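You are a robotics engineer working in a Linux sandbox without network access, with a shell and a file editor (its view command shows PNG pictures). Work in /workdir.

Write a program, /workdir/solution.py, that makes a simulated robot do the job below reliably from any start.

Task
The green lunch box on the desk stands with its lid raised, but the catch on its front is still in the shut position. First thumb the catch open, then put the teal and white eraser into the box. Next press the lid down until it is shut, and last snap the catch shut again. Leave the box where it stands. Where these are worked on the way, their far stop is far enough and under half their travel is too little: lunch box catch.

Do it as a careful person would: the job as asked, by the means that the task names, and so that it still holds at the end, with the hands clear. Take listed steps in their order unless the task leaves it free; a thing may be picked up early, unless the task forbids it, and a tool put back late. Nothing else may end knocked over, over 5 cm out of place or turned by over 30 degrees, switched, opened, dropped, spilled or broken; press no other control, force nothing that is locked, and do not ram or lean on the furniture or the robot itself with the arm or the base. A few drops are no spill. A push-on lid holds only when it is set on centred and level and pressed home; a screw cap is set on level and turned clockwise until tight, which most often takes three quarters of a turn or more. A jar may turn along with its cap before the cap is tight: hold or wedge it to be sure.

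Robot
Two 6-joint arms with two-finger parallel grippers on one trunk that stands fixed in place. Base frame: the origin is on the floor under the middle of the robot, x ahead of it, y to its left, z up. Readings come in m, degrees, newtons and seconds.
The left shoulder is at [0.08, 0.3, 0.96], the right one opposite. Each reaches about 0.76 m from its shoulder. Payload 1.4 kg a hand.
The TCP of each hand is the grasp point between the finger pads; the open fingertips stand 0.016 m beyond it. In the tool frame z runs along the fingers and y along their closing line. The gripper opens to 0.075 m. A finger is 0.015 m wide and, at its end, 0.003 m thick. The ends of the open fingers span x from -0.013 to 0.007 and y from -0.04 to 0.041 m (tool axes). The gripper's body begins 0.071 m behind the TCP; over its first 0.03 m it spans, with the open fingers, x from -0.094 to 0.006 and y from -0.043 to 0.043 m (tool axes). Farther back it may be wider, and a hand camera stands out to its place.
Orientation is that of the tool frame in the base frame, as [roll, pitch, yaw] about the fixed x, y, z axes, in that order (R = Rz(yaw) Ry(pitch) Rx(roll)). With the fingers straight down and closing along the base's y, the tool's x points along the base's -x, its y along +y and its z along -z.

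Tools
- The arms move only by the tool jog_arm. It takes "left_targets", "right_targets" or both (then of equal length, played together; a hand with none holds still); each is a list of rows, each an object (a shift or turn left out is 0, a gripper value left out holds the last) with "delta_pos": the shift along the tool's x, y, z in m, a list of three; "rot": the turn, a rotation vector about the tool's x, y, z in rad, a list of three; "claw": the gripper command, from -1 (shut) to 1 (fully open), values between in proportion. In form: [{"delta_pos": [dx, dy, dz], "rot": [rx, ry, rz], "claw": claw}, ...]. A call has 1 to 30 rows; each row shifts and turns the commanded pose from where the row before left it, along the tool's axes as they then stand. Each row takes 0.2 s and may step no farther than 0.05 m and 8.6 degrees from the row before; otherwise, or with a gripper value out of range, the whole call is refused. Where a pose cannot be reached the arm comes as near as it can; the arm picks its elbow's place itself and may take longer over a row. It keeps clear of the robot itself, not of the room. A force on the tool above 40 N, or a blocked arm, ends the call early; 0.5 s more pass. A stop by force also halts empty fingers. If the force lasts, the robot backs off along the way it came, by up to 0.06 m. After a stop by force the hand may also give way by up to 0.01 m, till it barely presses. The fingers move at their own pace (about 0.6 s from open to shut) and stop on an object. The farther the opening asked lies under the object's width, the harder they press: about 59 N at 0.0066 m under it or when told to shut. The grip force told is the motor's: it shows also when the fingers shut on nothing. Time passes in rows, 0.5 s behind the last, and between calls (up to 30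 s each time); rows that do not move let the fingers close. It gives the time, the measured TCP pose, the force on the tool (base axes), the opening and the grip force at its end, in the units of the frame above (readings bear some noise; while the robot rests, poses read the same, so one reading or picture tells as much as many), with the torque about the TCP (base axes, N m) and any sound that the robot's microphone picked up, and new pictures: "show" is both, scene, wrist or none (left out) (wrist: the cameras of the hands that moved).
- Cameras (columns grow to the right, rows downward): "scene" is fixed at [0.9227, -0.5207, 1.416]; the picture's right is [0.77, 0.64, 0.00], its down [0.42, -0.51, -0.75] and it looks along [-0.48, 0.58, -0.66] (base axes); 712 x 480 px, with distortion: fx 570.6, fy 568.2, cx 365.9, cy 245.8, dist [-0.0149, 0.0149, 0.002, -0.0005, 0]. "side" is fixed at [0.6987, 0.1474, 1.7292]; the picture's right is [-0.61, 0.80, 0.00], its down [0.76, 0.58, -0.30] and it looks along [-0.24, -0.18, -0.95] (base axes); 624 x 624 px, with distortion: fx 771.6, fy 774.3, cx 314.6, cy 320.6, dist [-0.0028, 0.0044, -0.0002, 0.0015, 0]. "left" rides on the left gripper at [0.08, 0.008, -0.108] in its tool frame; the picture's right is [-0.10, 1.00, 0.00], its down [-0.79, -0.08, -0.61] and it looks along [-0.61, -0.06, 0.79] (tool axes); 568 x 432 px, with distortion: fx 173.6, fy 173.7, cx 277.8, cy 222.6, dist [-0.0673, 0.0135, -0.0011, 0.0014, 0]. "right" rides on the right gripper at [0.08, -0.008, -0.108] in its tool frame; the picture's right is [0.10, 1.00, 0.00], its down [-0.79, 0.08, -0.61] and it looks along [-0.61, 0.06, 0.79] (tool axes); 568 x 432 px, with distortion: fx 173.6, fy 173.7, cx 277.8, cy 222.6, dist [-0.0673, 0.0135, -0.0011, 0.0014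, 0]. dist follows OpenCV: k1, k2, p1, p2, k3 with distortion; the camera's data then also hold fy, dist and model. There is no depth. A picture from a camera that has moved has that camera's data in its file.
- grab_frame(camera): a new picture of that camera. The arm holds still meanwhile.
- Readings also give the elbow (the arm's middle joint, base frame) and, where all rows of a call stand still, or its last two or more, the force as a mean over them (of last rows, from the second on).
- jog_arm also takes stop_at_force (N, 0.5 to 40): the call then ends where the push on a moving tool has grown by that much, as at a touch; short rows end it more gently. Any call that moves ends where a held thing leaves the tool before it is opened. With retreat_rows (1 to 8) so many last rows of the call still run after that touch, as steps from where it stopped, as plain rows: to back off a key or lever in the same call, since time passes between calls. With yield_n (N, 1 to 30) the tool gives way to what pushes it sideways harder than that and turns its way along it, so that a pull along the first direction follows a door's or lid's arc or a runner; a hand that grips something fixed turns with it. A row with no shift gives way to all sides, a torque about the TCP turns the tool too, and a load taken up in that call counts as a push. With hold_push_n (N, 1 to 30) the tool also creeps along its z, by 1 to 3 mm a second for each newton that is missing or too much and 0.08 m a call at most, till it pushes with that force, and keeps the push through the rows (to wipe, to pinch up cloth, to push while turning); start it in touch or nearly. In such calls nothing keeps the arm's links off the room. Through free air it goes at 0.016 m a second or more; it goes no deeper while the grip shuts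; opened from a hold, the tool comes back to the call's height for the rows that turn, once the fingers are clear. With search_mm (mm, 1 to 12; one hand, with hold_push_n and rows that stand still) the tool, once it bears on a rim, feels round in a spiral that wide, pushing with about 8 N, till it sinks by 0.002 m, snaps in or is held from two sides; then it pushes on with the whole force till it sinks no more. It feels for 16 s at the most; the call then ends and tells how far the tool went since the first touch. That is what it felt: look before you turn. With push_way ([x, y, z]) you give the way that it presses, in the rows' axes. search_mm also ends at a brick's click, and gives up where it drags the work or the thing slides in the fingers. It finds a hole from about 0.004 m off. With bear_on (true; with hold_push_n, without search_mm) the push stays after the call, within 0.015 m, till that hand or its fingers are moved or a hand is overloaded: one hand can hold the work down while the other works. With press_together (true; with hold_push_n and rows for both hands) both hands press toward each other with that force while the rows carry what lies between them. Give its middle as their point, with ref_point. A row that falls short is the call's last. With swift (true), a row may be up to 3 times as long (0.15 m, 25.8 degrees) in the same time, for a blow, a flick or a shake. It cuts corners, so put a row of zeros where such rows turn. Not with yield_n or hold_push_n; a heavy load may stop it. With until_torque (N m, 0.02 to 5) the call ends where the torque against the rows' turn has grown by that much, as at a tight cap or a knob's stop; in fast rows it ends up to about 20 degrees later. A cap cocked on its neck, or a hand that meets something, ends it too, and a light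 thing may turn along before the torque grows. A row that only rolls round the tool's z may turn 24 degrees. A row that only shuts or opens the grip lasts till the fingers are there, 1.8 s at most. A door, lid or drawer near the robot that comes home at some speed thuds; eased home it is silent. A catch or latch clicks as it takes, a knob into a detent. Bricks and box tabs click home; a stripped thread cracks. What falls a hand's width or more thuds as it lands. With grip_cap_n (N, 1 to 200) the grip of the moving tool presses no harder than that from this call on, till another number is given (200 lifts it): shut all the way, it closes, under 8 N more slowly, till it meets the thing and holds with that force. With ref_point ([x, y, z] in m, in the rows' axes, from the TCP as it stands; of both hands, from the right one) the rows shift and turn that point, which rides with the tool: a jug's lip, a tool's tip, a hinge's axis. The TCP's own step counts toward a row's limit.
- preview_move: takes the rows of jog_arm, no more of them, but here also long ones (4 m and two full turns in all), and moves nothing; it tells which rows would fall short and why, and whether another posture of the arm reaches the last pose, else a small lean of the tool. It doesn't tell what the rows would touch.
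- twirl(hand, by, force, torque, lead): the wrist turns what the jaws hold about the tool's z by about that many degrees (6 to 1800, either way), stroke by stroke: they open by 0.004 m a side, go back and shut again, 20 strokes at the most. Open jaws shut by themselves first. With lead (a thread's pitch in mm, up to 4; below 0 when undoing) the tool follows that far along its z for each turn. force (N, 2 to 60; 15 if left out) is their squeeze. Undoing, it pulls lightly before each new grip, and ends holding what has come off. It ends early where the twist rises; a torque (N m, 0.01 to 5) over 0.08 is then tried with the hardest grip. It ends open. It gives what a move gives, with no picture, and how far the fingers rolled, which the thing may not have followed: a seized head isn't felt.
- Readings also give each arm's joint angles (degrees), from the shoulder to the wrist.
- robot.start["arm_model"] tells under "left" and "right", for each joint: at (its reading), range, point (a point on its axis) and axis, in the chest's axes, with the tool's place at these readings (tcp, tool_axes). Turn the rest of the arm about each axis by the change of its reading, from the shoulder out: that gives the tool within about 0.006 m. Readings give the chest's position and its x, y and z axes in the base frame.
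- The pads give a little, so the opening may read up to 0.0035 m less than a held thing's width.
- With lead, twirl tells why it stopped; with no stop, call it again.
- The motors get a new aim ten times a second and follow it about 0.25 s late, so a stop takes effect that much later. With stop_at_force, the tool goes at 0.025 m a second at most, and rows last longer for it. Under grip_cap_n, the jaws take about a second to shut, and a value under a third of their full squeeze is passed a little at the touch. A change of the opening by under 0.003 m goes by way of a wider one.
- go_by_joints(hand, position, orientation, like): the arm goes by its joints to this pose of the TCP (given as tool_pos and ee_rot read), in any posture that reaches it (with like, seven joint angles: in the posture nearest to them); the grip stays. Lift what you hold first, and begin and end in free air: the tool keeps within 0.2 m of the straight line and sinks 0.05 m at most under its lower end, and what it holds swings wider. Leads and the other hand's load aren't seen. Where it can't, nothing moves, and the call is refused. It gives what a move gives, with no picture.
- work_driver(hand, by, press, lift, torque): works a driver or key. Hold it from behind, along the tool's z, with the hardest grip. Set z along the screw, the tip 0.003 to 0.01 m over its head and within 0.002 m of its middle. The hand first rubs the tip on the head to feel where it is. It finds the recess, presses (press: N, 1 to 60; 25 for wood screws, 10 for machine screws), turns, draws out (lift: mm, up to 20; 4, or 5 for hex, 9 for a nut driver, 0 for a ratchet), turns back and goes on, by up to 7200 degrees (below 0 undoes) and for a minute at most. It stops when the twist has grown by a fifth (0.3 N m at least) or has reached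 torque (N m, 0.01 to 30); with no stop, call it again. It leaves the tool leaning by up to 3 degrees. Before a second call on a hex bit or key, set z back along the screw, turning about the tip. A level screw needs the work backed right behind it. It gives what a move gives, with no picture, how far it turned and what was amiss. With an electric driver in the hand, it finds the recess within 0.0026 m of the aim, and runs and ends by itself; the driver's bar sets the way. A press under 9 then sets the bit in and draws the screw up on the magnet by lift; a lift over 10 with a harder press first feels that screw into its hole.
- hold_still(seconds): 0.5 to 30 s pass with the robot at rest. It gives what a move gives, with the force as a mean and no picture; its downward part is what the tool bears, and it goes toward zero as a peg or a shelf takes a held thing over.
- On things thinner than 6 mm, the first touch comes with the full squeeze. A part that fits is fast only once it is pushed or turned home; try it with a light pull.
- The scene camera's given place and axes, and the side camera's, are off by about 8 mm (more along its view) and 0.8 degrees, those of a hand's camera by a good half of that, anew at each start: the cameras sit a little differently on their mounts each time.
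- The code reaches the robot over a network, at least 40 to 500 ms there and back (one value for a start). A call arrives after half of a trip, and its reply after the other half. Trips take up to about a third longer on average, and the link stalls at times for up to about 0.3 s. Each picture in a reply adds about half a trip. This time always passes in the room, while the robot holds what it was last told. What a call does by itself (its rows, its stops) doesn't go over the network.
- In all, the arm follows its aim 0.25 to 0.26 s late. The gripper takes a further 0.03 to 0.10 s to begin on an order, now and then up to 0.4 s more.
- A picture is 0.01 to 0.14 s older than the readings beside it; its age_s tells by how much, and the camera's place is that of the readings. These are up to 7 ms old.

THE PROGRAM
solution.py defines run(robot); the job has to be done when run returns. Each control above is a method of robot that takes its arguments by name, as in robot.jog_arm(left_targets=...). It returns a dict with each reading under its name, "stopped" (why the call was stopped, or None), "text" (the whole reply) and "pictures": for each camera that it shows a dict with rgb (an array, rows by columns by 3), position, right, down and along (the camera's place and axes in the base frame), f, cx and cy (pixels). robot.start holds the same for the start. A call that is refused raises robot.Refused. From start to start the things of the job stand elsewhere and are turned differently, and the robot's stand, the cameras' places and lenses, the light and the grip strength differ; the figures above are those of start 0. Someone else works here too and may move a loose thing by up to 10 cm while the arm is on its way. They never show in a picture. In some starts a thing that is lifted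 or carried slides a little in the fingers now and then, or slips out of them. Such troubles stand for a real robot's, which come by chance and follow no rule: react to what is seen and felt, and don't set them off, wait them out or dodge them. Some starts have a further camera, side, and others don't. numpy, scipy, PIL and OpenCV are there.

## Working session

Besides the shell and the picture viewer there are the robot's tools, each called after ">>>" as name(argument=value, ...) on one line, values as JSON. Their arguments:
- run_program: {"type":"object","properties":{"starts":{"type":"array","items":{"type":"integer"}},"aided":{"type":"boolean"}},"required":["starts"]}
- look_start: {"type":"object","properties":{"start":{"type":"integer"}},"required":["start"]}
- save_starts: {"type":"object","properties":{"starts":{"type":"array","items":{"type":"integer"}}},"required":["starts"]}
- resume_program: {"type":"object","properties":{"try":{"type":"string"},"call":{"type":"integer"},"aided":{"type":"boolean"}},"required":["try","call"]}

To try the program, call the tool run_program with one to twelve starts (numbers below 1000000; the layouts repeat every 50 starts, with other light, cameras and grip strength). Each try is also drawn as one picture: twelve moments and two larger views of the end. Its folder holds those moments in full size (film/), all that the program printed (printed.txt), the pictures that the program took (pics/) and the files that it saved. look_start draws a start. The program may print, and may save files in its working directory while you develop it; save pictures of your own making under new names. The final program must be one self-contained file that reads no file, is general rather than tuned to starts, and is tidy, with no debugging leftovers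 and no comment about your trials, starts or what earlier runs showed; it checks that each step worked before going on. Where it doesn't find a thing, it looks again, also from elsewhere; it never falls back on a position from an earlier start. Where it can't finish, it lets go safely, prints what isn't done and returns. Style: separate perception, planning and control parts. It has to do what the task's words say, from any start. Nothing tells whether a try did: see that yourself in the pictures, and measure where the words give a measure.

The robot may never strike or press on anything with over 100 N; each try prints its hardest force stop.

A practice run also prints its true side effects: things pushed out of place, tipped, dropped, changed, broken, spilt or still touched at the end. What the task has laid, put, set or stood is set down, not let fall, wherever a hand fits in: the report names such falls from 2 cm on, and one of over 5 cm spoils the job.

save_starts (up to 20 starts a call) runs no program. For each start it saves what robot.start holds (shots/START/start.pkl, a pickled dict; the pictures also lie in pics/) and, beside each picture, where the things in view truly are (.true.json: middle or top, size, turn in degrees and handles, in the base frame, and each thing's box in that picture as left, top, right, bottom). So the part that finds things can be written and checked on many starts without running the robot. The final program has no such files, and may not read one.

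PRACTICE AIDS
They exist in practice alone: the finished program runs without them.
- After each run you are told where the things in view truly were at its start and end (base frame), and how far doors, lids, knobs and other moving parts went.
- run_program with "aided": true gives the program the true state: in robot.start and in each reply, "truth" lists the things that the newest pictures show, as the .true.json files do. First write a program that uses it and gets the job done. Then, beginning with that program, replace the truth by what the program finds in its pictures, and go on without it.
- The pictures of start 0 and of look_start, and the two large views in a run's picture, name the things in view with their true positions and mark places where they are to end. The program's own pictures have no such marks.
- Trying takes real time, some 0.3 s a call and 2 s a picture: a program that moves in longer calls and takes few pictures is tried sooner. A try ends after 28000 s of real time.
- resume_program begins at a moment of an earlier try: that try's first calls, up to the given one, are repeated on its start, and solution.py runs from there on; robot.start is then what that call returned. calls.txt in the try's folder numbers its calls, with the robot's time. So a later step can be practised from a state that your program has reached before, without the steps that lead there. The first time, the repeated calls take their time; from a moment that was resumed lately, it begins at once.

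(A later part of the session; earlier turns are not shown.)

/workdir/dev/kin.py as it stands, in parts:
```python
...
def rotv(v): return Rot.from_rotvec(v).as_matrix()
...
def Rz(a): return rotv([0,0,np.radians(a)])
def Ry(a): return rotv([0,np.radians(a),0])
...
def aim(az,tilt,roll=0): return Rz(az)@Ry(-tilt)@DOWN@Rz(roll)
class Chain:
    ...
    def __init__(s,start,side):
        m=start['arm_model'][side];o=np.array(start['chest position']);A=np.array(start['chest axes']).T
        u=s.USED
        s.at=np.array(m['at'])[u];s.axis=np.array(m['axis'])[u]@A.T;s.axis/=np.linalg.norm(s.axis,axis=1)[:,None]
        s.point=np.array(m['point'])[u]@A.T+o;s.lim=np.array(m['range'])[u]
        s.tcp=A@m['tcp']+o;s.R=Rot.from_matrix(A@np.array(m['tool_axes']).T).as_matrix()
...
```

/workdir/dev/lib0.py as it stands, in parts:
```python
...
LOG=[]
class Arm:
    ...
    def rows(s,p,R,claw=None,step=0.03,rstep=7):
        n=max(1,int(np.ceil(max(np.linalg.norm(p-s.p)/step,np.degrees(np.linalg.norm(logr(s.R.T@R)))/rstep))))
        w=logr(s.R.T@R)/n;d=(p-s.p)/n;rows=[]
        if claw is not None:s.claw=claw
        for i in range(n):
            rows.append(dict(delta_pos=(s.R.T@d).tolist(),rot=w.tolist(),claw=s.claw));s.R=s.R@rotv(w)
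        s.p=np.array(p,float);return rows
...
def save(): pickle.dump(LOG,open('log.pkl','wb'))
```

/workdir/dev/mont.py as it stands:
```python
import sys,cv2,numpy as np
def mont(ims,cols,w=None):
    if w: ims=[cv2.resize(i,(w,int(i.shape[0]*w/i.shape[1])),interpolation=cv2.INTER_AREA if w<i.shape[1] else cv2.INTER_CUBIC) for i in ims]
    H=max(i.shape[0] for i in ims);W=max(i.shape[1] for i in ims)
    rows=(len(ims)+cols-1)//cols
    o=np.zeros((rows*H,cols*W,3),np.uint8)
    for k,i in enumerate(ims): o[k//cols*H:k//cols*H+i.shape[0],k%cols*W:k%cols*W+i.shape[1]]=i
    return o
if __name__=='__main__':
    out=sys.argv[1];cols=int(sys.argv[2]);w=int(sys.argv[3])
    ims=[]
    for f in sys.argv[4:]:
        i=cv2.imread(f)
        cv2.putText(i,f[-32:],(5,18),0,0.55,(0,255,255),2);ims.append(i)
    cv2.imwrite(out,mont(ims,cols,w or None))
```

View /workdir/dev/m1.png

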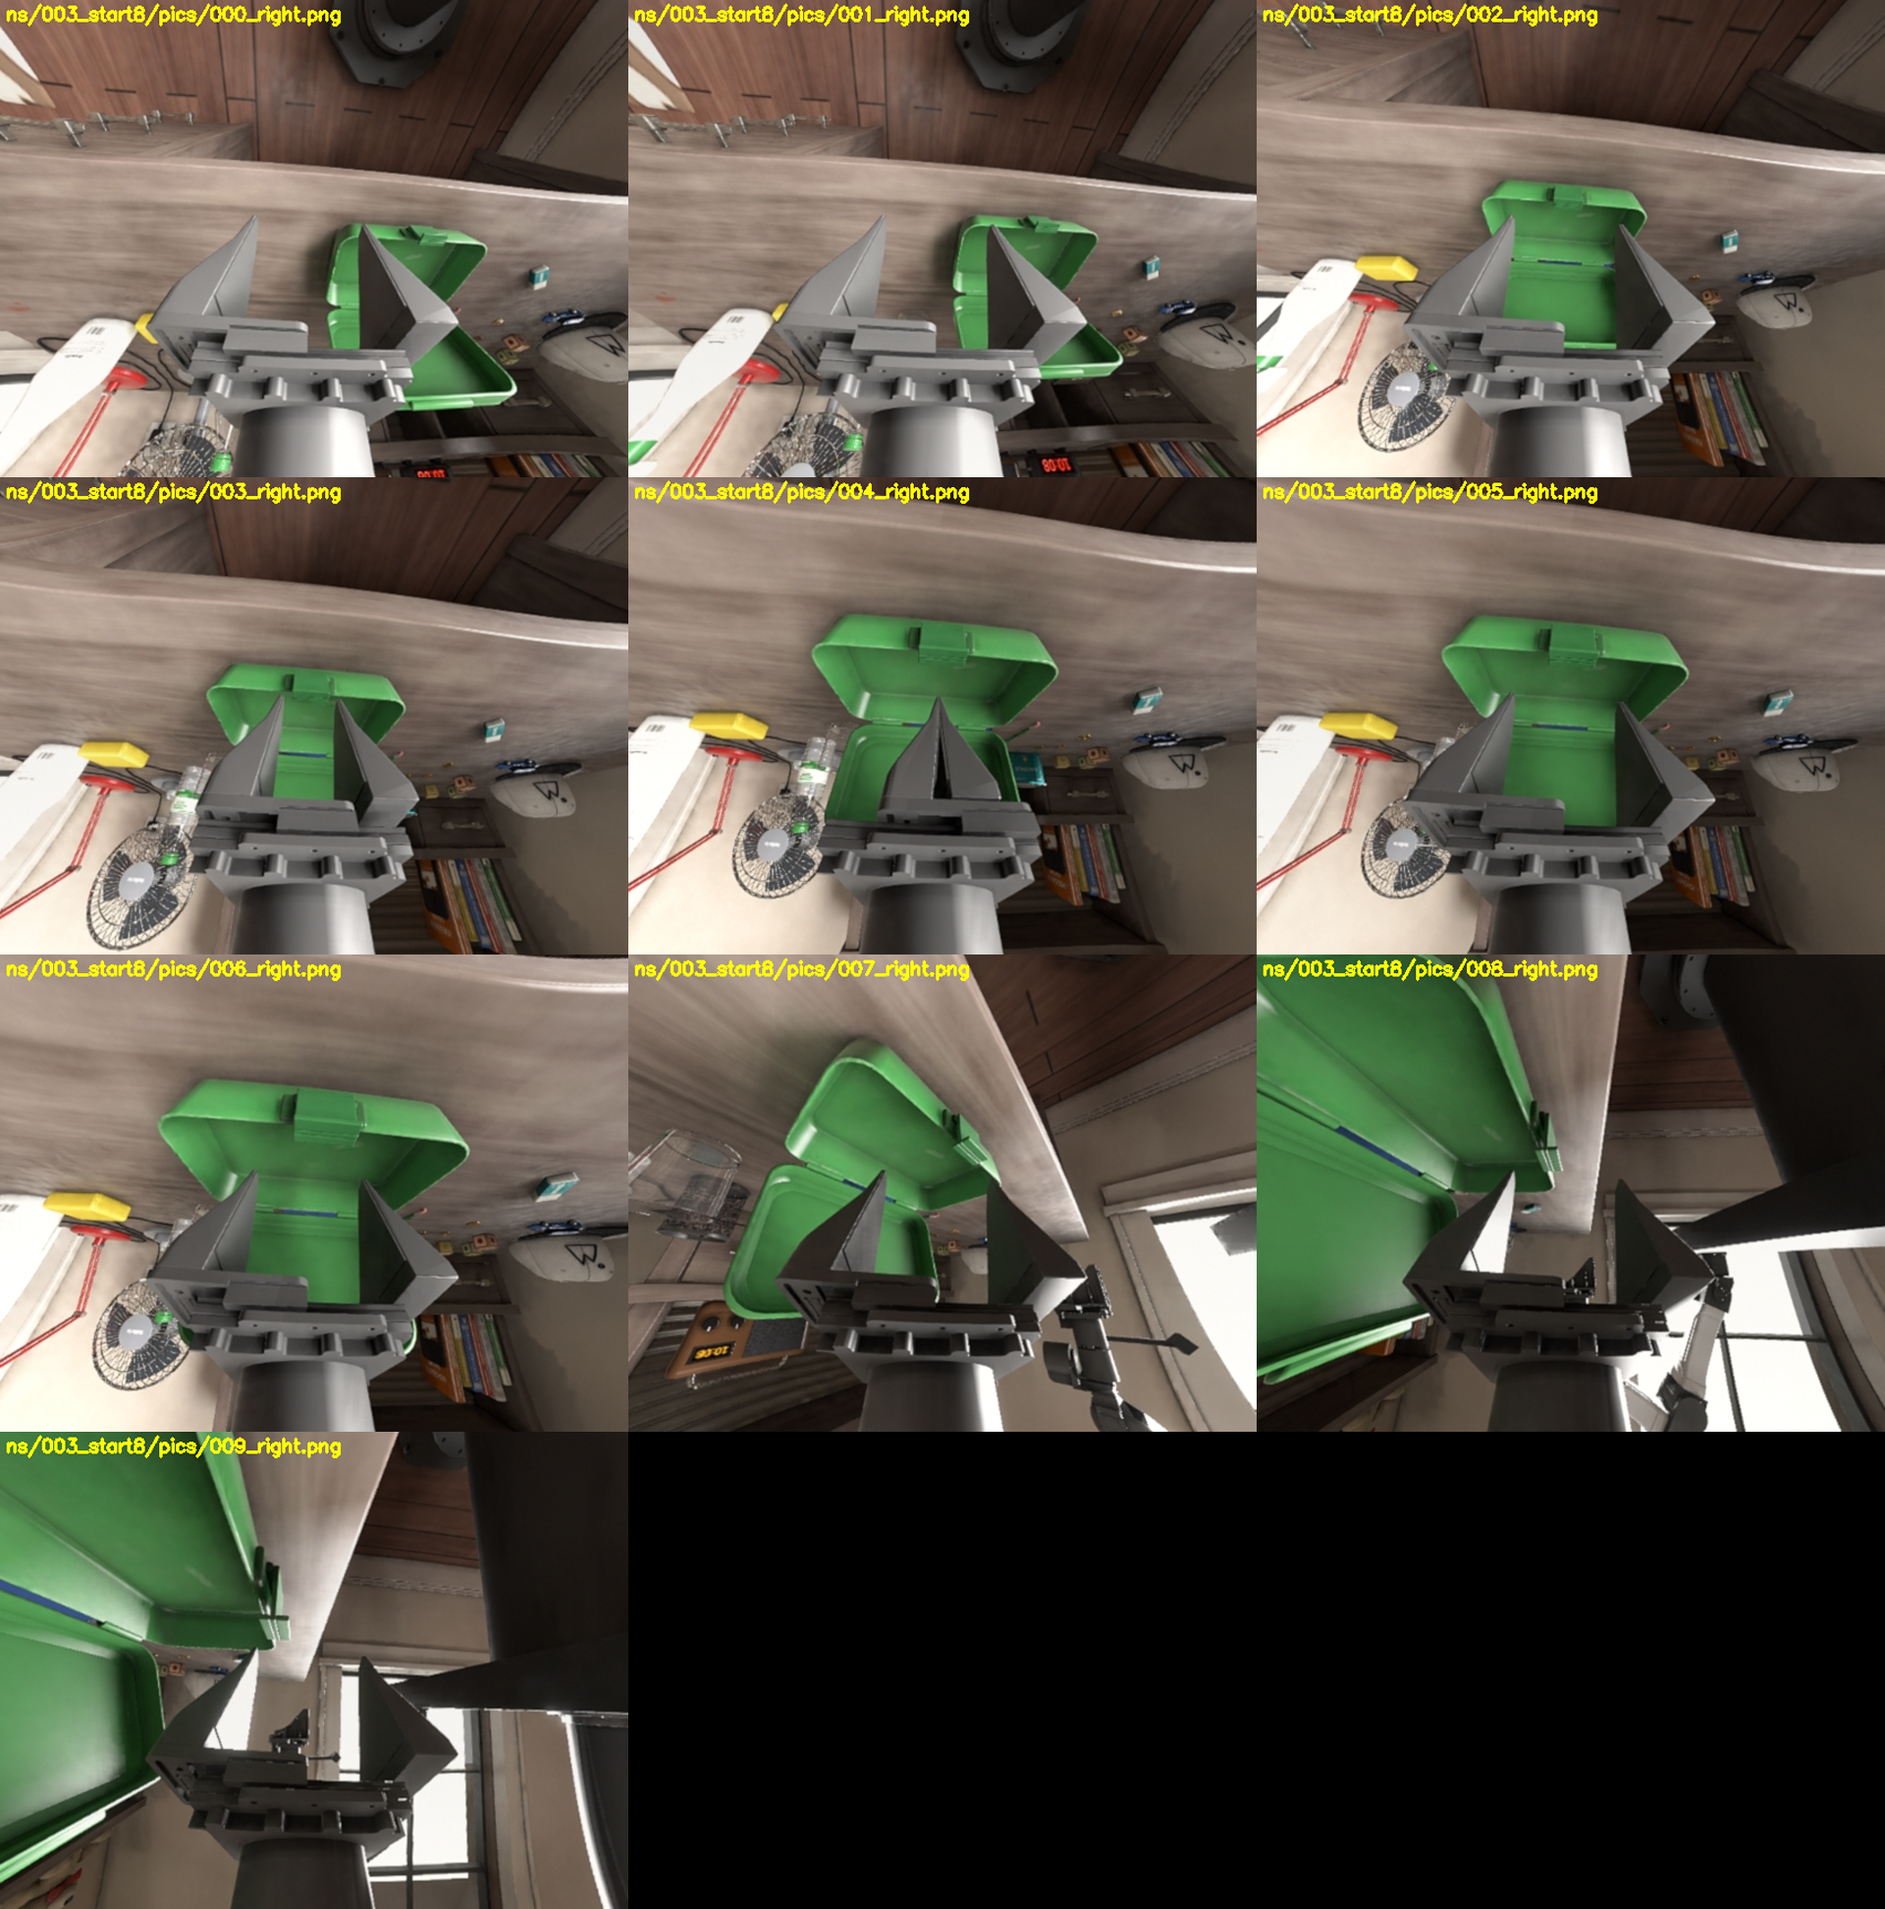

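View /workdir/runs/003_start8/film.png

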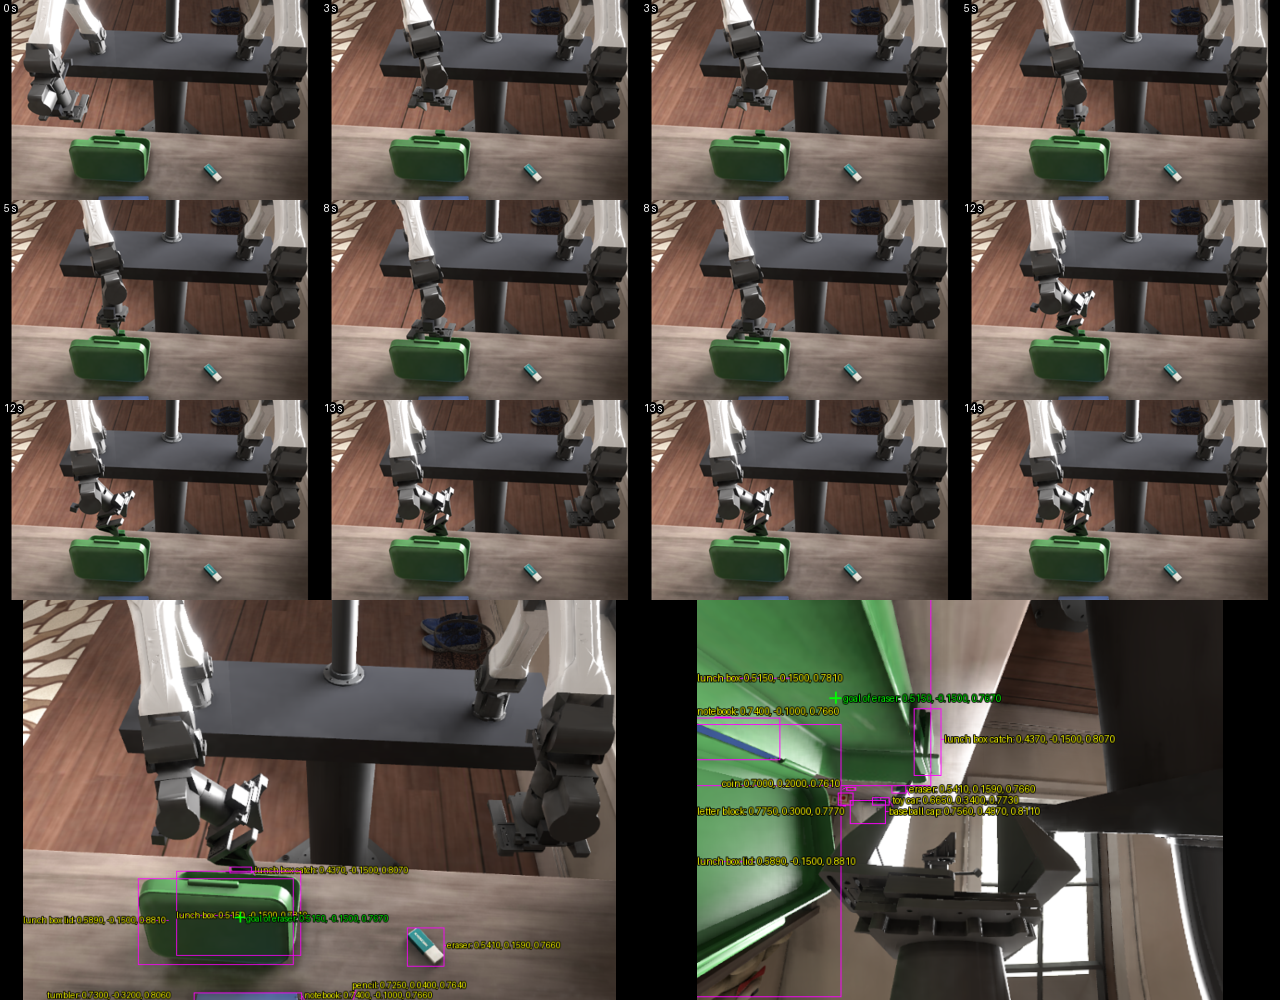

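```bash
cd /workdir; python3 - <<'E'
import cv2,sys,numpy as np
sys.path.insert(0,'dev')
from mont import mont
d='runs/003_start8/pics/'
g=lambda i:(255*(i/255.)**0.6).astype(np.uint8)
a=cv2.imread(d+'009_right.png')[80:220,180:320];b=cv2.imread(d+'006_right.png')[80:220,225:365];c=cv2.imread(d+'007_right.png')[110:210,250:350]
cv2.imwrite('dev/m1.png',mont([g(x)[::-1,::-1] for x in (a,b,c)],3,500))
E
```

```text
(no output)
```

View /workdir/dev/m1.png

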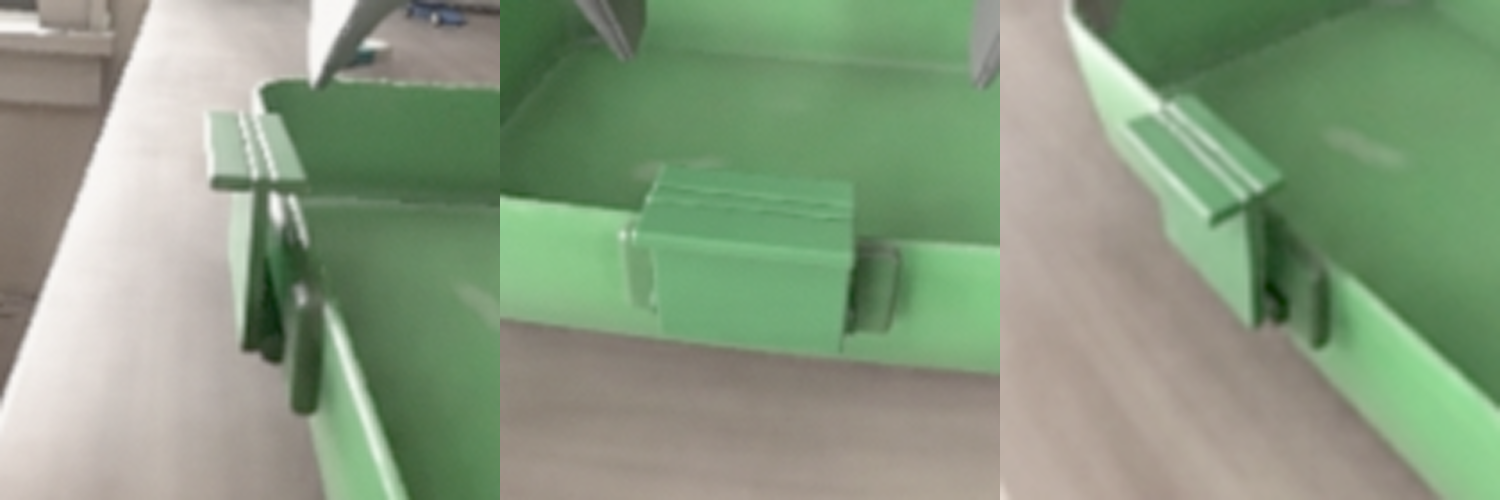

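```bash
cd /workdir; cat > dev/vis0.py <<'E'
import numpy as np, cv2, copy
from scipy.ndimage import map_coordinates, gaussian_filter1d
from kin import *
class Cam:
    def __init__(s,p):
        s.rgb=p['rgb'];s.pos=np.array(p['position'],float)
        s.R=Rot.from_matrix(np.array([p['right'],p['down'],p['along']],float).T).as_matrix()
        s.f=np.array([p['f'],p.get('fy',p['f'])]);s.c=np.array([p['cx'],p['cy']]);s.d=np.array(p.get('dist',[0]*5),float)
    def proj(s,P):
        q=(P-s.pos)@s.R;z=np.maximum(q[:,2],1e-3);x=q[:,0]/z;y=q[:,1]/z;r=x*x+y*y
        k1,k2,p1,p2,k3=s.d;g=1+r*(k1+r*(k2+r*k3))
        return np.c_[x*g+2*p1*x*y+p2*(r+2*x*x),y*g+p1*(r+2*y*y)+2*p2*x*y]*s.f+s.c
    def ray(s,px):
        K=np.array([[s.f[0],0,s.c[0]],[0,s.f[1],s.c[1]],[0,0,1]])
        n=cv2.undistortPointsIter(np.array(px,float).reshape(-1,1,2),K,s.d,None,None,(3,50,1e-6)).reshape(-1,2)
        return np.c_[n,np.ones(len(n))]@s.R.T
    def moved(s,d,about):
        o=copy.copy(s);Q=rotv(d[3:]);o.R=Q@s.R;o.pos=about+Q@(s.pos-about)+d[:3];return o
def ring(a,b,r,z):
    t=np.radians(np.linspace(0,90,7));o=[]
    for k,(sx,sy) in enumerate([(1,1),(-1,1),(-1,-1),(1,-1)]):
        o.append(np.c_[sx*(a-r)+r*np.cos(t+k*np.pi/2),sy*(b-r)+r*np.sin(t+k*np.pi/2),np.full(7,z)])
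    return np.vstack(o)
def cuboid(lo,hi): return np.array([[x,y,z] for x in (lo[0],hi[0]) for y in (lo[1],hi[1]) for z in (lo[2],hi[2])])
G0=dict(a=.069,b=.105,r=.02,h=.043,i1=.003,i0=.008,r0=.02,la=.069,lb=.105,lr=.02,l0=.044,l1=.064,li1=.002,l2=.071,li2=.009,lu=0.,ru=-.074,rz=.055,rw=.033,cu=-.084,cz=.058,cw=.015,ci=-.070)
HINGE=np.array([.071,0,.044]);PIVOT=np.array([-.072,0,.030])
def solids(g,lid,catch):
    body=np.vstack([ring(g['a'],g['b'],g['r'],g['h']),ring(g['a']-g['i1'],g['b']-g['i1'],g['r0'],.006),ring(g['a']-g['i0'],g['b']-g['i0'],g['r0']-.004,0)])
    L=np.vstack([ring(g['la'],g['lb'],g['lr'],g['l0']),ring(g['la']-g['li1'],g['lb']-g['li1'],g['lr']-g['li1'],g['l1']),ring(g['la']-g['li2'],g['lb']-g['li2'],g['lr']-.006,g['l2'])])+[g['lu'],0,0]
    ridge=cuboid([g['ru'],-g['rw'],g['rz']-.005],[-.066,g['rw'],g['rz']])
    fl=lambda P:(P-HINGE)@Ry(lid).T+HINGE
    fc=lambda P:(P-PIVOT)@Ry(-catch).T+PIVOT
    w=g['cw']
    return [body,fl(L),fl(ridge),fc(cuboid([-.078,-w,.028],[-.076,w,g['cz']])),fc(cuboid([g['cu'],-w,g['cz']-.002],[g['ci'],w,g['cz']]))]
def place(S,x): return [P@Rz(x[3]).T+x[:3] for P in S]
def outline(cam,S,spacing=4):
    """rows: solid, vertex a, vertex b, fraction"""
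    hulls=[];rows=[]
    for k,P in enumerate(S):
        ray=P-cam.pos;u=ray/np.linalg.norm(ray,axis=1)[:,None];m=u.mean(0);m/=np.linalg.norm(m)
        e=np.cross(m,cam.R[:,0]);e/=np.linalg.norm(e);E=np.array([np.cross(e,m),e,m]).T
        q=u@E;q=q[:,:2]/np.maximum(q[:,2:],.02)
        idx=cv2.convexHull(q.astype(np.float32),returnPoints=False,clockwise=False).ravel();nx=np.roll(idx,-1)
        N=np.cross(u[idx],u[nx]);ang=np.linalg.norm(N,axis=1);N/=ang[:,None]+1e-12;hulls.append(N)
        cum=np.r_[0,np.cumsum(ang*cam.f[0])];at=np.arange(spacing/2,cum[-1],spacing);j=np.searchsorted(cum,at)-1
        rows.append((k,idx[j],nx[j],(at-cum[j])/(cum[j+1]-cum[j])))
    out=[]
    for k,a,b,t in rows:
        u=S[k][a]*(1-t[:,None])+S[k][b]*t[:,None]-cam.pos;u/=np.linalg.norm(u,axis=1)[:,None]
        ok=u@cam.R[:,2]>.35
        for j,N in enumerate(hulls):
            if j!=k: ok&=(u@N.T).min(1)<-1.0/cam.f[0]
        out.append((a[ok],b[ok],t[ok]))
    return out
def points(S,O,dt=0): return np.vstack([P[a]*(1-t[:,None]-dt)+P[b]*(t[:,None]+dt) for P,(a,b,t) in zip(S,O)])
def green(rgb):
    f=rgb.astype(np.float32);lin=f[...,1]-np.maximum(f[...,0],f[...,2])
    return lin,lin/(f[...,1]+15)
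def edges(cam,feat,S,reach):
    O=outline(cam,S);p=cam.proj(points(S,O));t=cam.proj(points(S,O,.01))-p;t/=np.linalg.norm(t,axis=1)[:,None]+1e-12
    n=np.c_[t[:,1],-t[:,0]];s=np.arange(-reach-3,reach+3.01,.5);X=p[:,None]+s[None,:,None]*n[:,None]
    lin,rel=[map_coordinates(f,[X[...,1],X[...,0]],order=1,cval=np.nan) for f in feat]
    d=-gaussian_filter1d(np.nan_to_num(lin),1.5,axis=1,order=1)
    ok=(rel[:,:-12]>.1)&(rel[:,12:]<.1)&(rel[:,:-12]-rel[:,12:]>.1)
    sc=np.where(ok,d[:,6:-6],0)*np.exp(-.5*(s[6:-6]/reach)**2)
    j=sc.argmax(1);i=np.arange(len(p));good=sc[i,j]>1;j+=6
    a,b,c=d[i,j-1],d[i,j],d[i,j+1];off=np.clip(.5*(a-c)/np.minimum(a-2*b+c,-1e-6),-1,1)
    return O,n,p+(s[j]+.5*off)[:,None]*n,good
def solve(cams,model,x,sigma,x0=None,reaches=(14,10,7,5,3,3,2)):
    """model(x)->(list of cams, solids)"""
    feats=[green(c.rgb) for c in cams];x=np.array(x,float);x0=x.copy() if x0 is None else x0;sigma=np.array(sigma,float)
    for reach in reaches:
        C,S=model(x);M=[edges(c,f,s,reach) for c,f,s in zip(C,feats,S)]
        def res(x):
            C,S=model(x);return np.concatenate([((c.proj(points(s,O))-e)*n).sum(1)[g] for c,s,(O,n,e,g) in zip(C,S,M)])
        r=res(x);J=np.array([(res(x+.01*sigma*v)-r)*100 for v in np.eye(len(x))]).T;z=np.zeros(len(x));noise=max(1.,reach/3)
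        for i in range(5):
            w=1/(1+((r+J@z)/(.25*reach))**2)/noise**2
            z=-np.linalg.solve(J.T@(J*w[:,None])+np.eye(len(x)),J.T@(w*r)+(x-x0)/sigma)
        x=x+z*sigma;r=r+J@z
    return x,r,M
def draw(cam,S,scale=2):
    im=cv2.resize(cam.rgb[...,::-1],None,fx=scale,fy=scale,interpolation=cv2.INTER_CUBIC)
    for p in cam.proj(points(S,outline(cam,S,2))):
        q=((p+.5)*scale-.5).round().astype(int)
        if 0<=q[0]<im.shape[1] and 0<=q[1]<im.shape[0]: im[q[1]:q[1]+2,q[0]:q[0]+2]=(0,0,255)
    return im
E
cat > dev/t2.py <<'E'
import sys,pickle,time;sys.path.insert(0,'dev')
from vis0 import *
from mont import mont
np.set_printoptions(precision=1,suppress=True,linewidth=200)
L=pickle.load(open('runs/003_start8/log.pkl','rb'))
x=np.array([.515,-.15,.76,0]);S=place(solids(G0,75,0),x);ims=[]
for tag,side,r in L[1:]:
    cam=Cam(r['pictures']['right']);tcp=np.array(r['right_tool_pos']);t=time.time()
    d,res,M=solve([cam],lambda d:([cam.moved(d,tcp)],[S]),np.zeros(6),[.01]*3+[.06]*3,reaches=(25,20,14,10,7,5,3,3,2))
    print(d[:3]*1000,np.degrees(d[3:]),len(res),len(M[0][3]),res.std().round(2),round(time.time()-t,2))
    ims.append(draw(cam.moved(d,tcp),S)[100:700,200:1000])
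cv2.imwrite('dev/m1.png',mont([ims[i] for i in (1,3,5,6)],2))
E
python3 dev/t2.py
```

```text
[ 1.6 -7.3  0.1] [ 1.2  1.2 -0.6] 74 133 0.77 0.14
[ 0.4 -2.  -4.7] [-1.4  0.2 -1.4] 76 172 0.91 0.16
[ 2.4 -5.2 -2. ] [-0.2  1.2 -0.4] 86 196 0.94 0.17
[ 3.2 -5.5 -1.7] [ 0.2  1.7 -0.1] 132 221 0.9 0.15
[ 3.3 -3.8 -1.5] [-0.5  1.7 -0.4] 96 219 0.9 0.15
[ 3.  -5.8 -1.4] [ 0.   1.5 -0.1] 122 246 0.87 0.17
[ 1.5  0.7 -0.4] [-0.2  3.2 -0.4] 140 215 0.9 0.16
[ 0.5 13.9 -1.6] [-0.4  2.3 -2.1] 86 193 1.0 0.15
[0.6 5.3 0.6] [0.5 2.  0. ] 88 165 0.77 0.13
```

View /workdir/dev/m1.png

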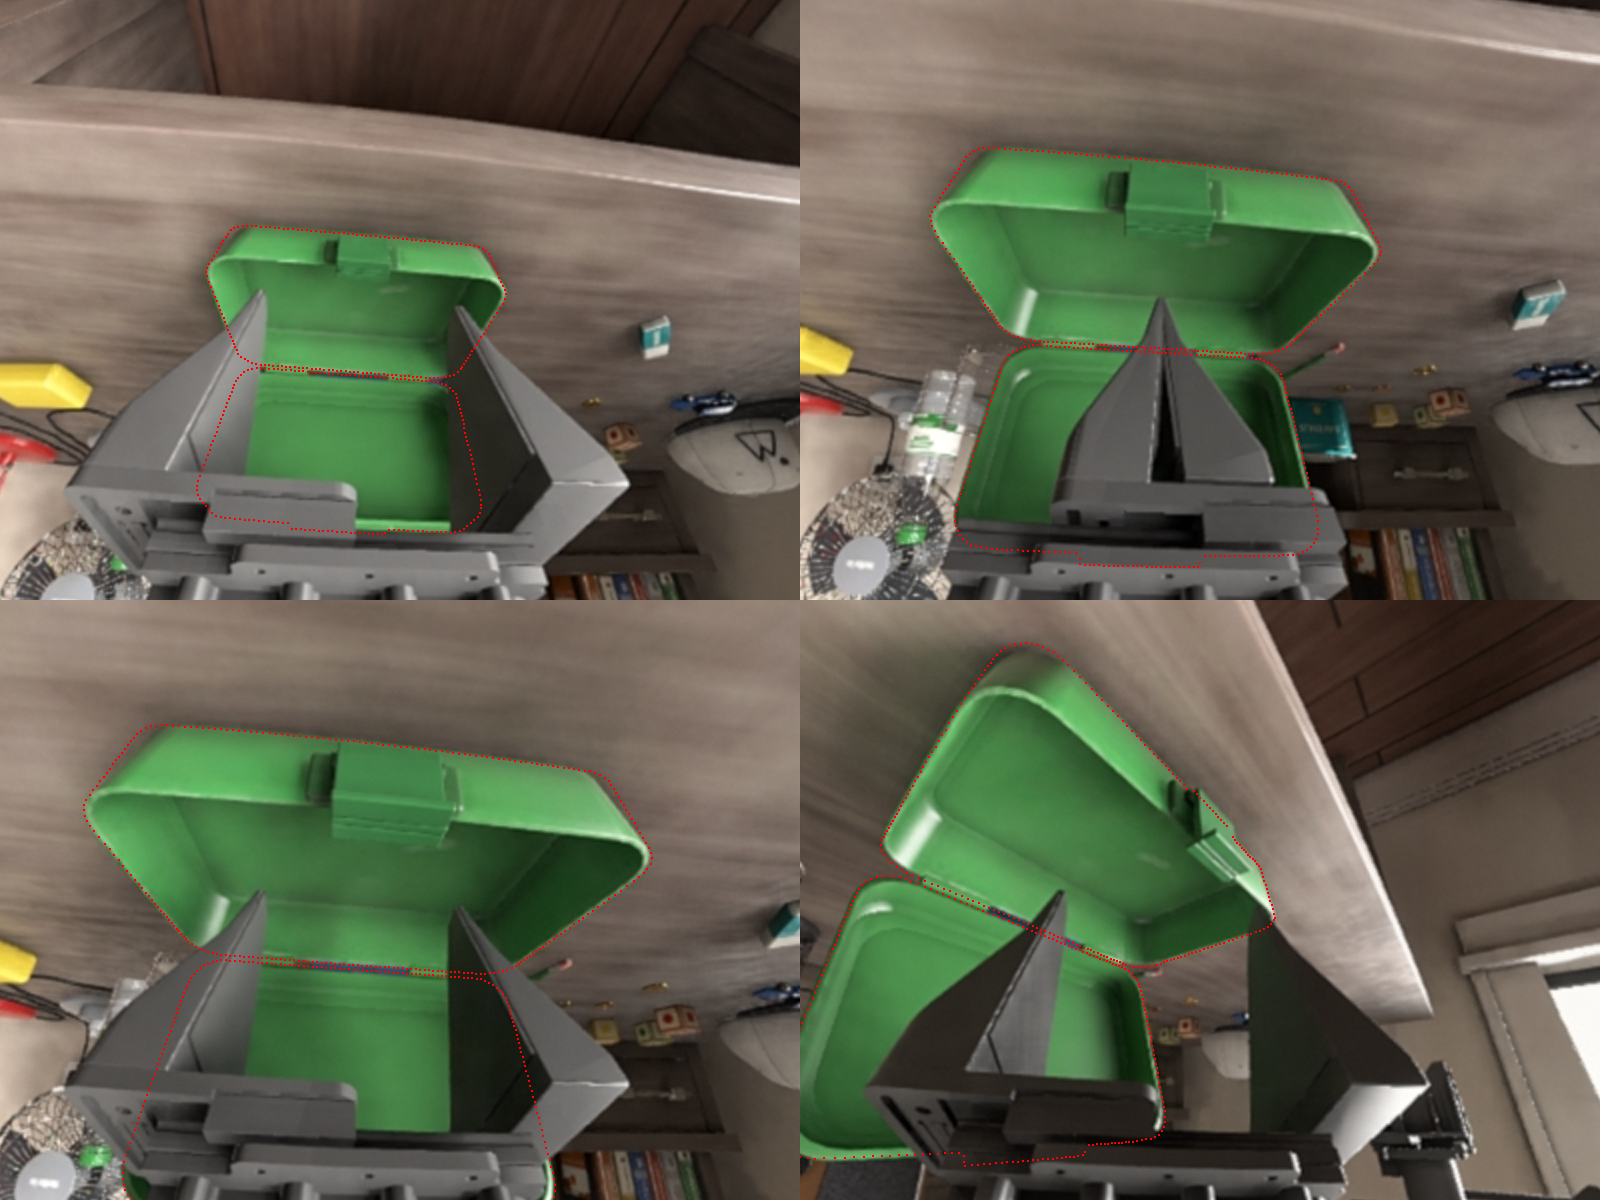

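```bash
cd /workdir; cat > dev/data.py <<'E'
import pickle,json,glob,numpy as np
def load(s):
    st=pickle.load(open(f'/workdir/shots/{s}/start.pkl','rb'));T={}
    for f in glob.glob(f'/workdir/shots/{s}/pics/*.true.json'):
        for t in json.load(open(f))['things']: T[t['name']]=t
    b=T['lunch box'];return st,T,np.array([*b['centre'][:2],.76,b['yaw']+90])
E
cat > dev/t3.py <<'E'
import sys,pickle,time;sys.path.insert(0,'dev')
from vis0 import *
from data import load
from mont import mont
np.set_printoptions(precision=1,suppress=True,linewidth=200)
V=[]
L=pickle.load(open('runs/003_start8/log.pkl','rb'))
for tag,side,r in L[1:]: V.append([Cam(r['pictures']['right']),np.array([.515,-.15,.76,0]),np.array(r['right_tool_pos']),np.array([.01]*3+[.06]*3),3])
for s in range(35):
    st,T,x=load(s)
    for c in ('scene','side'):
        cam=Cam(st['pictures'][c]);V.append([cam,x,cam.pos,np.array([.008]*3+[.012]*3),1])
g=dict(G0);keys=[k for k in g if k not in('h',)]
D=[np.zeros(6) for v in V];bias=0
for it in range(5):
    H=np.eye(len(keys))/.003**2;b=np.array([g[k]-G0[k] for k in keys])/.003**2;rs=[]
    for k in 'ab': H[keys.index(k),keys.index(k)]+=1e9;b[keys.index(k)]+=1e9*(g[k]-G0[k])
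    for i,(cam,x,ab,sig,wt) in enumerate(V):
        S=place(solids(g,75,0),x)
        D[i],res,M=solve([cam],lambda d:([cam.moved(d,ab)],[S]),D[i],sig,np.zeros(6),reaches=(25,20,14,10,7,5,3,2) if it==0 else (3,2))
        O,n,e,ok=M[0];f=lambda g,d:((cam.moved(d,ab).proj(points(place(solids(g,75,0),x),O))-e)*n).sum(1)[ok]
        r=f(g,D[i]);A=np.array([(f({**g,k:g[k]+1e-4},D[i])-r)/1e-4 for k in keys]).T;B=np.array([(f(g,D[i]+1e-4*v)-r)/1e-4 for v in np.eye(6)]).T
        w=wt/(1+(r/.7)**2);Hb=B.T@(B*w[:,None])+np.diag(1/sig**2);C=A.T@(B*w[:,None])
        H+=A.T@(A*w[:,None])-C@np.linalg.solve(Hb,C.T);b+=A.T@(w*r)-C@np.linalg.solve(Hb,B.T@(w*r)+D[i]/sig**2);rs.append(np.median(abs(r)))
    dg=-np.linalg.solve(H,b)
    for k,d in zip(keys,dg): g[k]+=d
    print(np.mean(rs[:9]).round(3),np.mean(rs[9:]).round(3),{k:round(float(v)*1000,1) for k,v in g.items()})
print(np.array(rs)*10)
print(np.array(D[9:]).mean(0)*1000,np.array(D[9:]).std(0)*1000)
for d in D[:9]: print(d[:3]*1000,np.degrees(d[3:]))
pickle.dump(g,open('dev/g.pkl','wb'))
E
time python3 dev/t3.py
```

```text
0.341 0.365 {'a': 69.0, 'b': 105.0, 'r': 24.3, 'h': 43.0, 'i1': 4.8, 'i0': 9.1, 'r0': 21.8, 'la': 68.4, 'lb': 104.9, 'lr': 23.8, 'l0': 44.9, 'l1': 66.9, 'li1': 2.4, 'l2': 72.9, 'li2': 9.3, 'lu': -0.9, 'ru': -74.8, 'rz': 51.6, 'rw': 32.9, 'cu': -84.9, 'cz': 59.5, 'cw': 15.7, 'ci': -71.1}
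0.216 0.204 {'a': 69.0, 'b': 105.0, 'r': 24.9, 'h': 43.0, 'i1': 5.4, 'i0': 9.3, 'r0': 23.6, 'la': 68.5, 'lb': 104.9, 'lr': 24.8, 'l0': 45.1, 'l1': 67.7, 'li1': 2.6, 'l2': 73.4, 'li2': 9.9, 'lu': -1.1, 'ru': -75.2, 'rz': 52.3, 'rw': 32.6, 'cu': -85.3, 'cz': 59.9, 'cw': 15.8, 'ci': -70.9}
0.188 0.169 {'a': 69.0, 'b': 105.0, 'r': 25.0, 'h': 43.0, 'i1': 5.8, 'i0': 9.2, 'r0': 24.0, 'la': 68.5, 'lb': 105.0, 'lr': 25.2, 'l0': 45.2, 'l1': 68.0, 'li1': 2.8, 'l2': 73.6, 'li2': 10.3, 'lu': -1.2, 'ru': -75.3, 'rz': 52.2, 'rw': 32.7, 'cu': -85.6, 'cz': 59.7, 'cw': 15.8, 'ci': -71.1}
0.186 0.161 {'a': 69.0, 'b': 105.0, 'r': 25.0, 'h': 43.0, 'i1': 6.0, 'i0': 9.1, 'r0': 23.9, 'la': 68.5, 'lb': 105.0, 'lr': 25.3, 'l0': 45.2, 'l1': 68.1, 'li1': 2.8, 'l2': 73.7, 'li2': 10.5, 'lu': -1.2, 'ru': -75.4, 'rz': 52.3, 'rw': 32.5, 'cu': -85.8, 'cz': 59.5, 'cw': 15.8, 'ci': -71.1}
0.177 0.159 {'a': 69.0, 'b': 105.0, 'r': 24.9, 'h': 43.0, 'i1': 6.1, 'i0': 9.1, 'r0': 23.8, 'la': 68.5, 'lb': 105.0, 'lr': 25.3, 'l0': 45.2, 'l1': 68.2, 'li1': 2.9, 'l2': 73.8, 'li2': 10.6, 'lu': -1.2, 'ru': -75.3, 'rz': 52.2, 'rw': 32.7, 'cu': -85.8, 'cz': 59.4, 'cw': 15.8, 'ci': -71.2}
[3.  1.7 1.1 1.  1.  0.9 1.7 2.2 3.1 1.5 1.8 1.6 1.2 2.3 2.2 1.5 1.2 2.4 1.6 2.5 1.5 1.7 1.3 1.6 1.7 1.4 1.4 1.5 1.6 1.3 1.5 1.5 1.7 1.7 1.3 1.9 1.5 2.3 1.3 1.3 1.5 1.5 1.6 1.8 1.3 2.  1.  1.6 1.4
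 1.8 0.9 1.9 1.1 1.9 2.1 1.9 1.1 1.6 1.6 2.3 1.3 1.4 1.2 2.  1.3 1.2 1.3 1.6 1.4 2.  1.5 1.4 1.6 1.4 1.1 2.9 1.4 1.6 1.2]
[-0.7  0.6  0.4 -1.   0.3 -0.8] [4.5 4.4 6.2 4.9 5.8 7.2]
[ 6.2 -5.6 -2.6] [ 1.4  1.1 -0.4]
[ 2.9 -7.1 -4.2] [-0.1  0.7 -0.6]
[ 4.5 -6.7 -2.2] [ 0.2  1.4 -0.1]
[ 5.1 -5.4 -2.2] [ 0.2  1.6 -0.1]
[ 5.1 -6.  -2. ] [ 0.2  1.6 -0. ]
[ 5.3 -5.7 -1.6] [ 0.   1.8 -0.1]
[ 4.   0.5 -1.8] [-0.1  2.5 -0.2]
[ 0.3  4.4 -0.9] [-0.1  1.9 -0.4]
[-0.   3.4  2.8] [-0.3  2.1 -0.3]
real	0m42.576s
user	0m39.974s
sys	0m2.386s
```

```bash
cd /workdir; python3 - <<'E'
import cv2,sys,numpy as np,pickle
sys.path.insert(0,'dev')
from mont import mont
from data import load
d='runs/003_start8/pics/'
# mean picture over the starts shows how much the mount varies
m=np.mean([load(s)[0]['pictures']['right']['rgb'][...,::-1] for s in range(35)],0).astype(np.uint8)
ims=[cv2.imread(d+'006_right.png'),cv2.imread(d+'003_right.png'),cv2.imread(d+'004_right.png'),m]
o=[]
for i in ims:
    i=cv2.resize(i[180:340,120:440],None,fx=2.5,fy=2.5,interpolation=cv2.INTER_CUBIC);o.append(i)
cv2.imwrite('dev/m1.png',mont(o,2))
E
```

```text
(no output)
```

View /workdir/dev/m1.png

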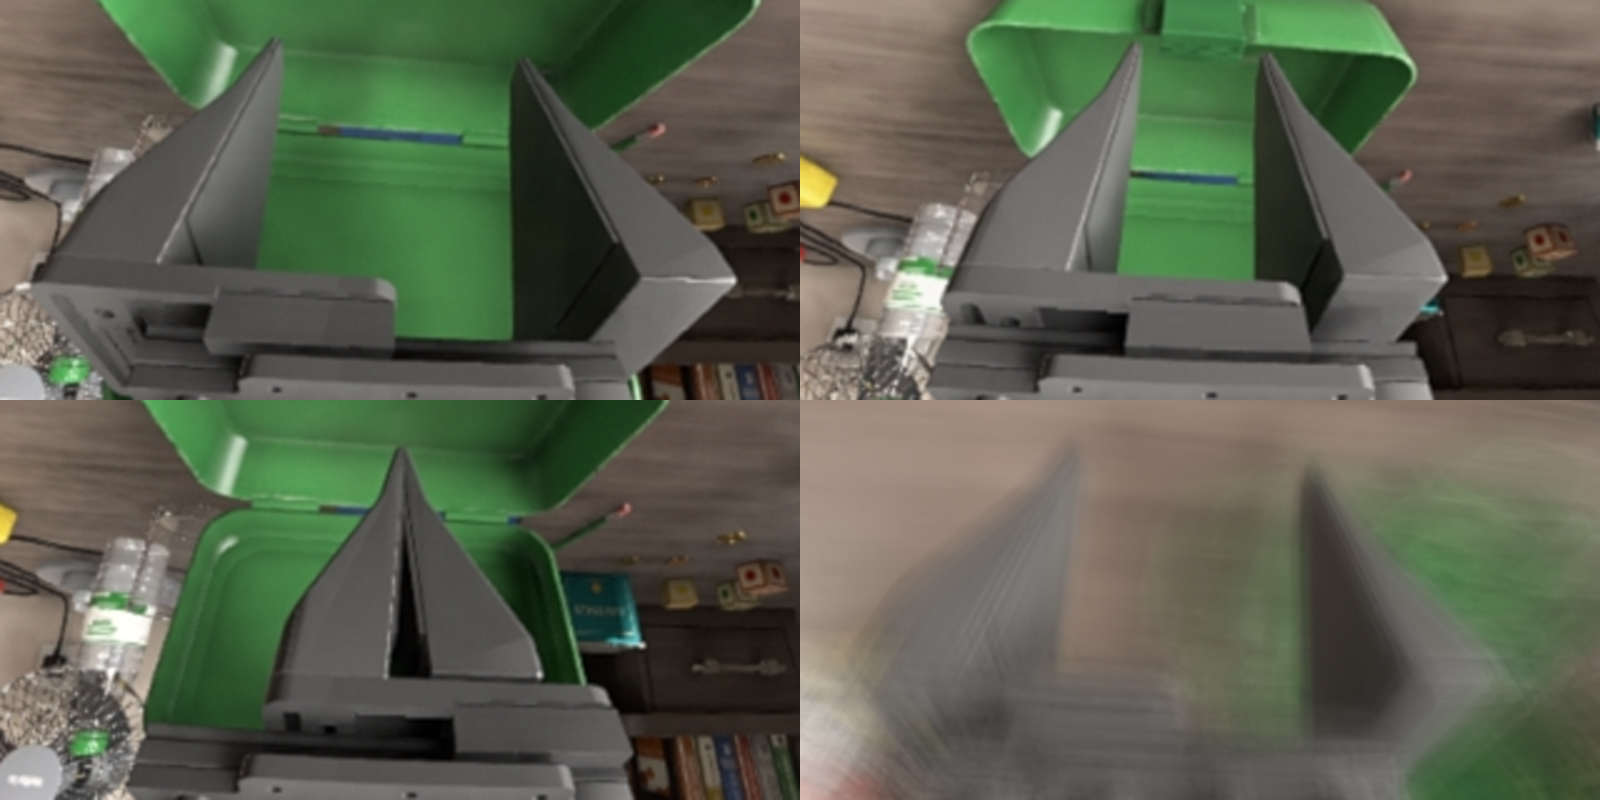

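```bash
cd /workdir; cat > dev/e2.py <<'E'
def run(robot):
    A=[Arm(robot,s) for s in ('left','right')]
    LOG.append(('start','',robot.start))
    rows=[a.rows(a.p+[0.03,0,0.04],aim(0,25)) for a in A]
    n=max(map(len,rows));rows=[r+[dict(claw=1)]*(n-len(r)) for r in rows]
    robot.jog_arm(left_targets=rows[0],right_targets=rows[1])
    for claw in (1,0.3,-0.4,-1):
        r=robot.jog_arm(left_targets=[dict(claw=claw)]*3,right_targets=[dict(claw=claw)]*3,show='wrist')
        LOG.append(('c','',r));print(r['left_opening'],r['right_opening'],r['right_tool_pos'],r['right_ee_rot'],list(r['pictures']))
    save()
E
cat dev/kin.py dev/lib0.py dev/e2.py > solution.py
```

```text
(no output)
```

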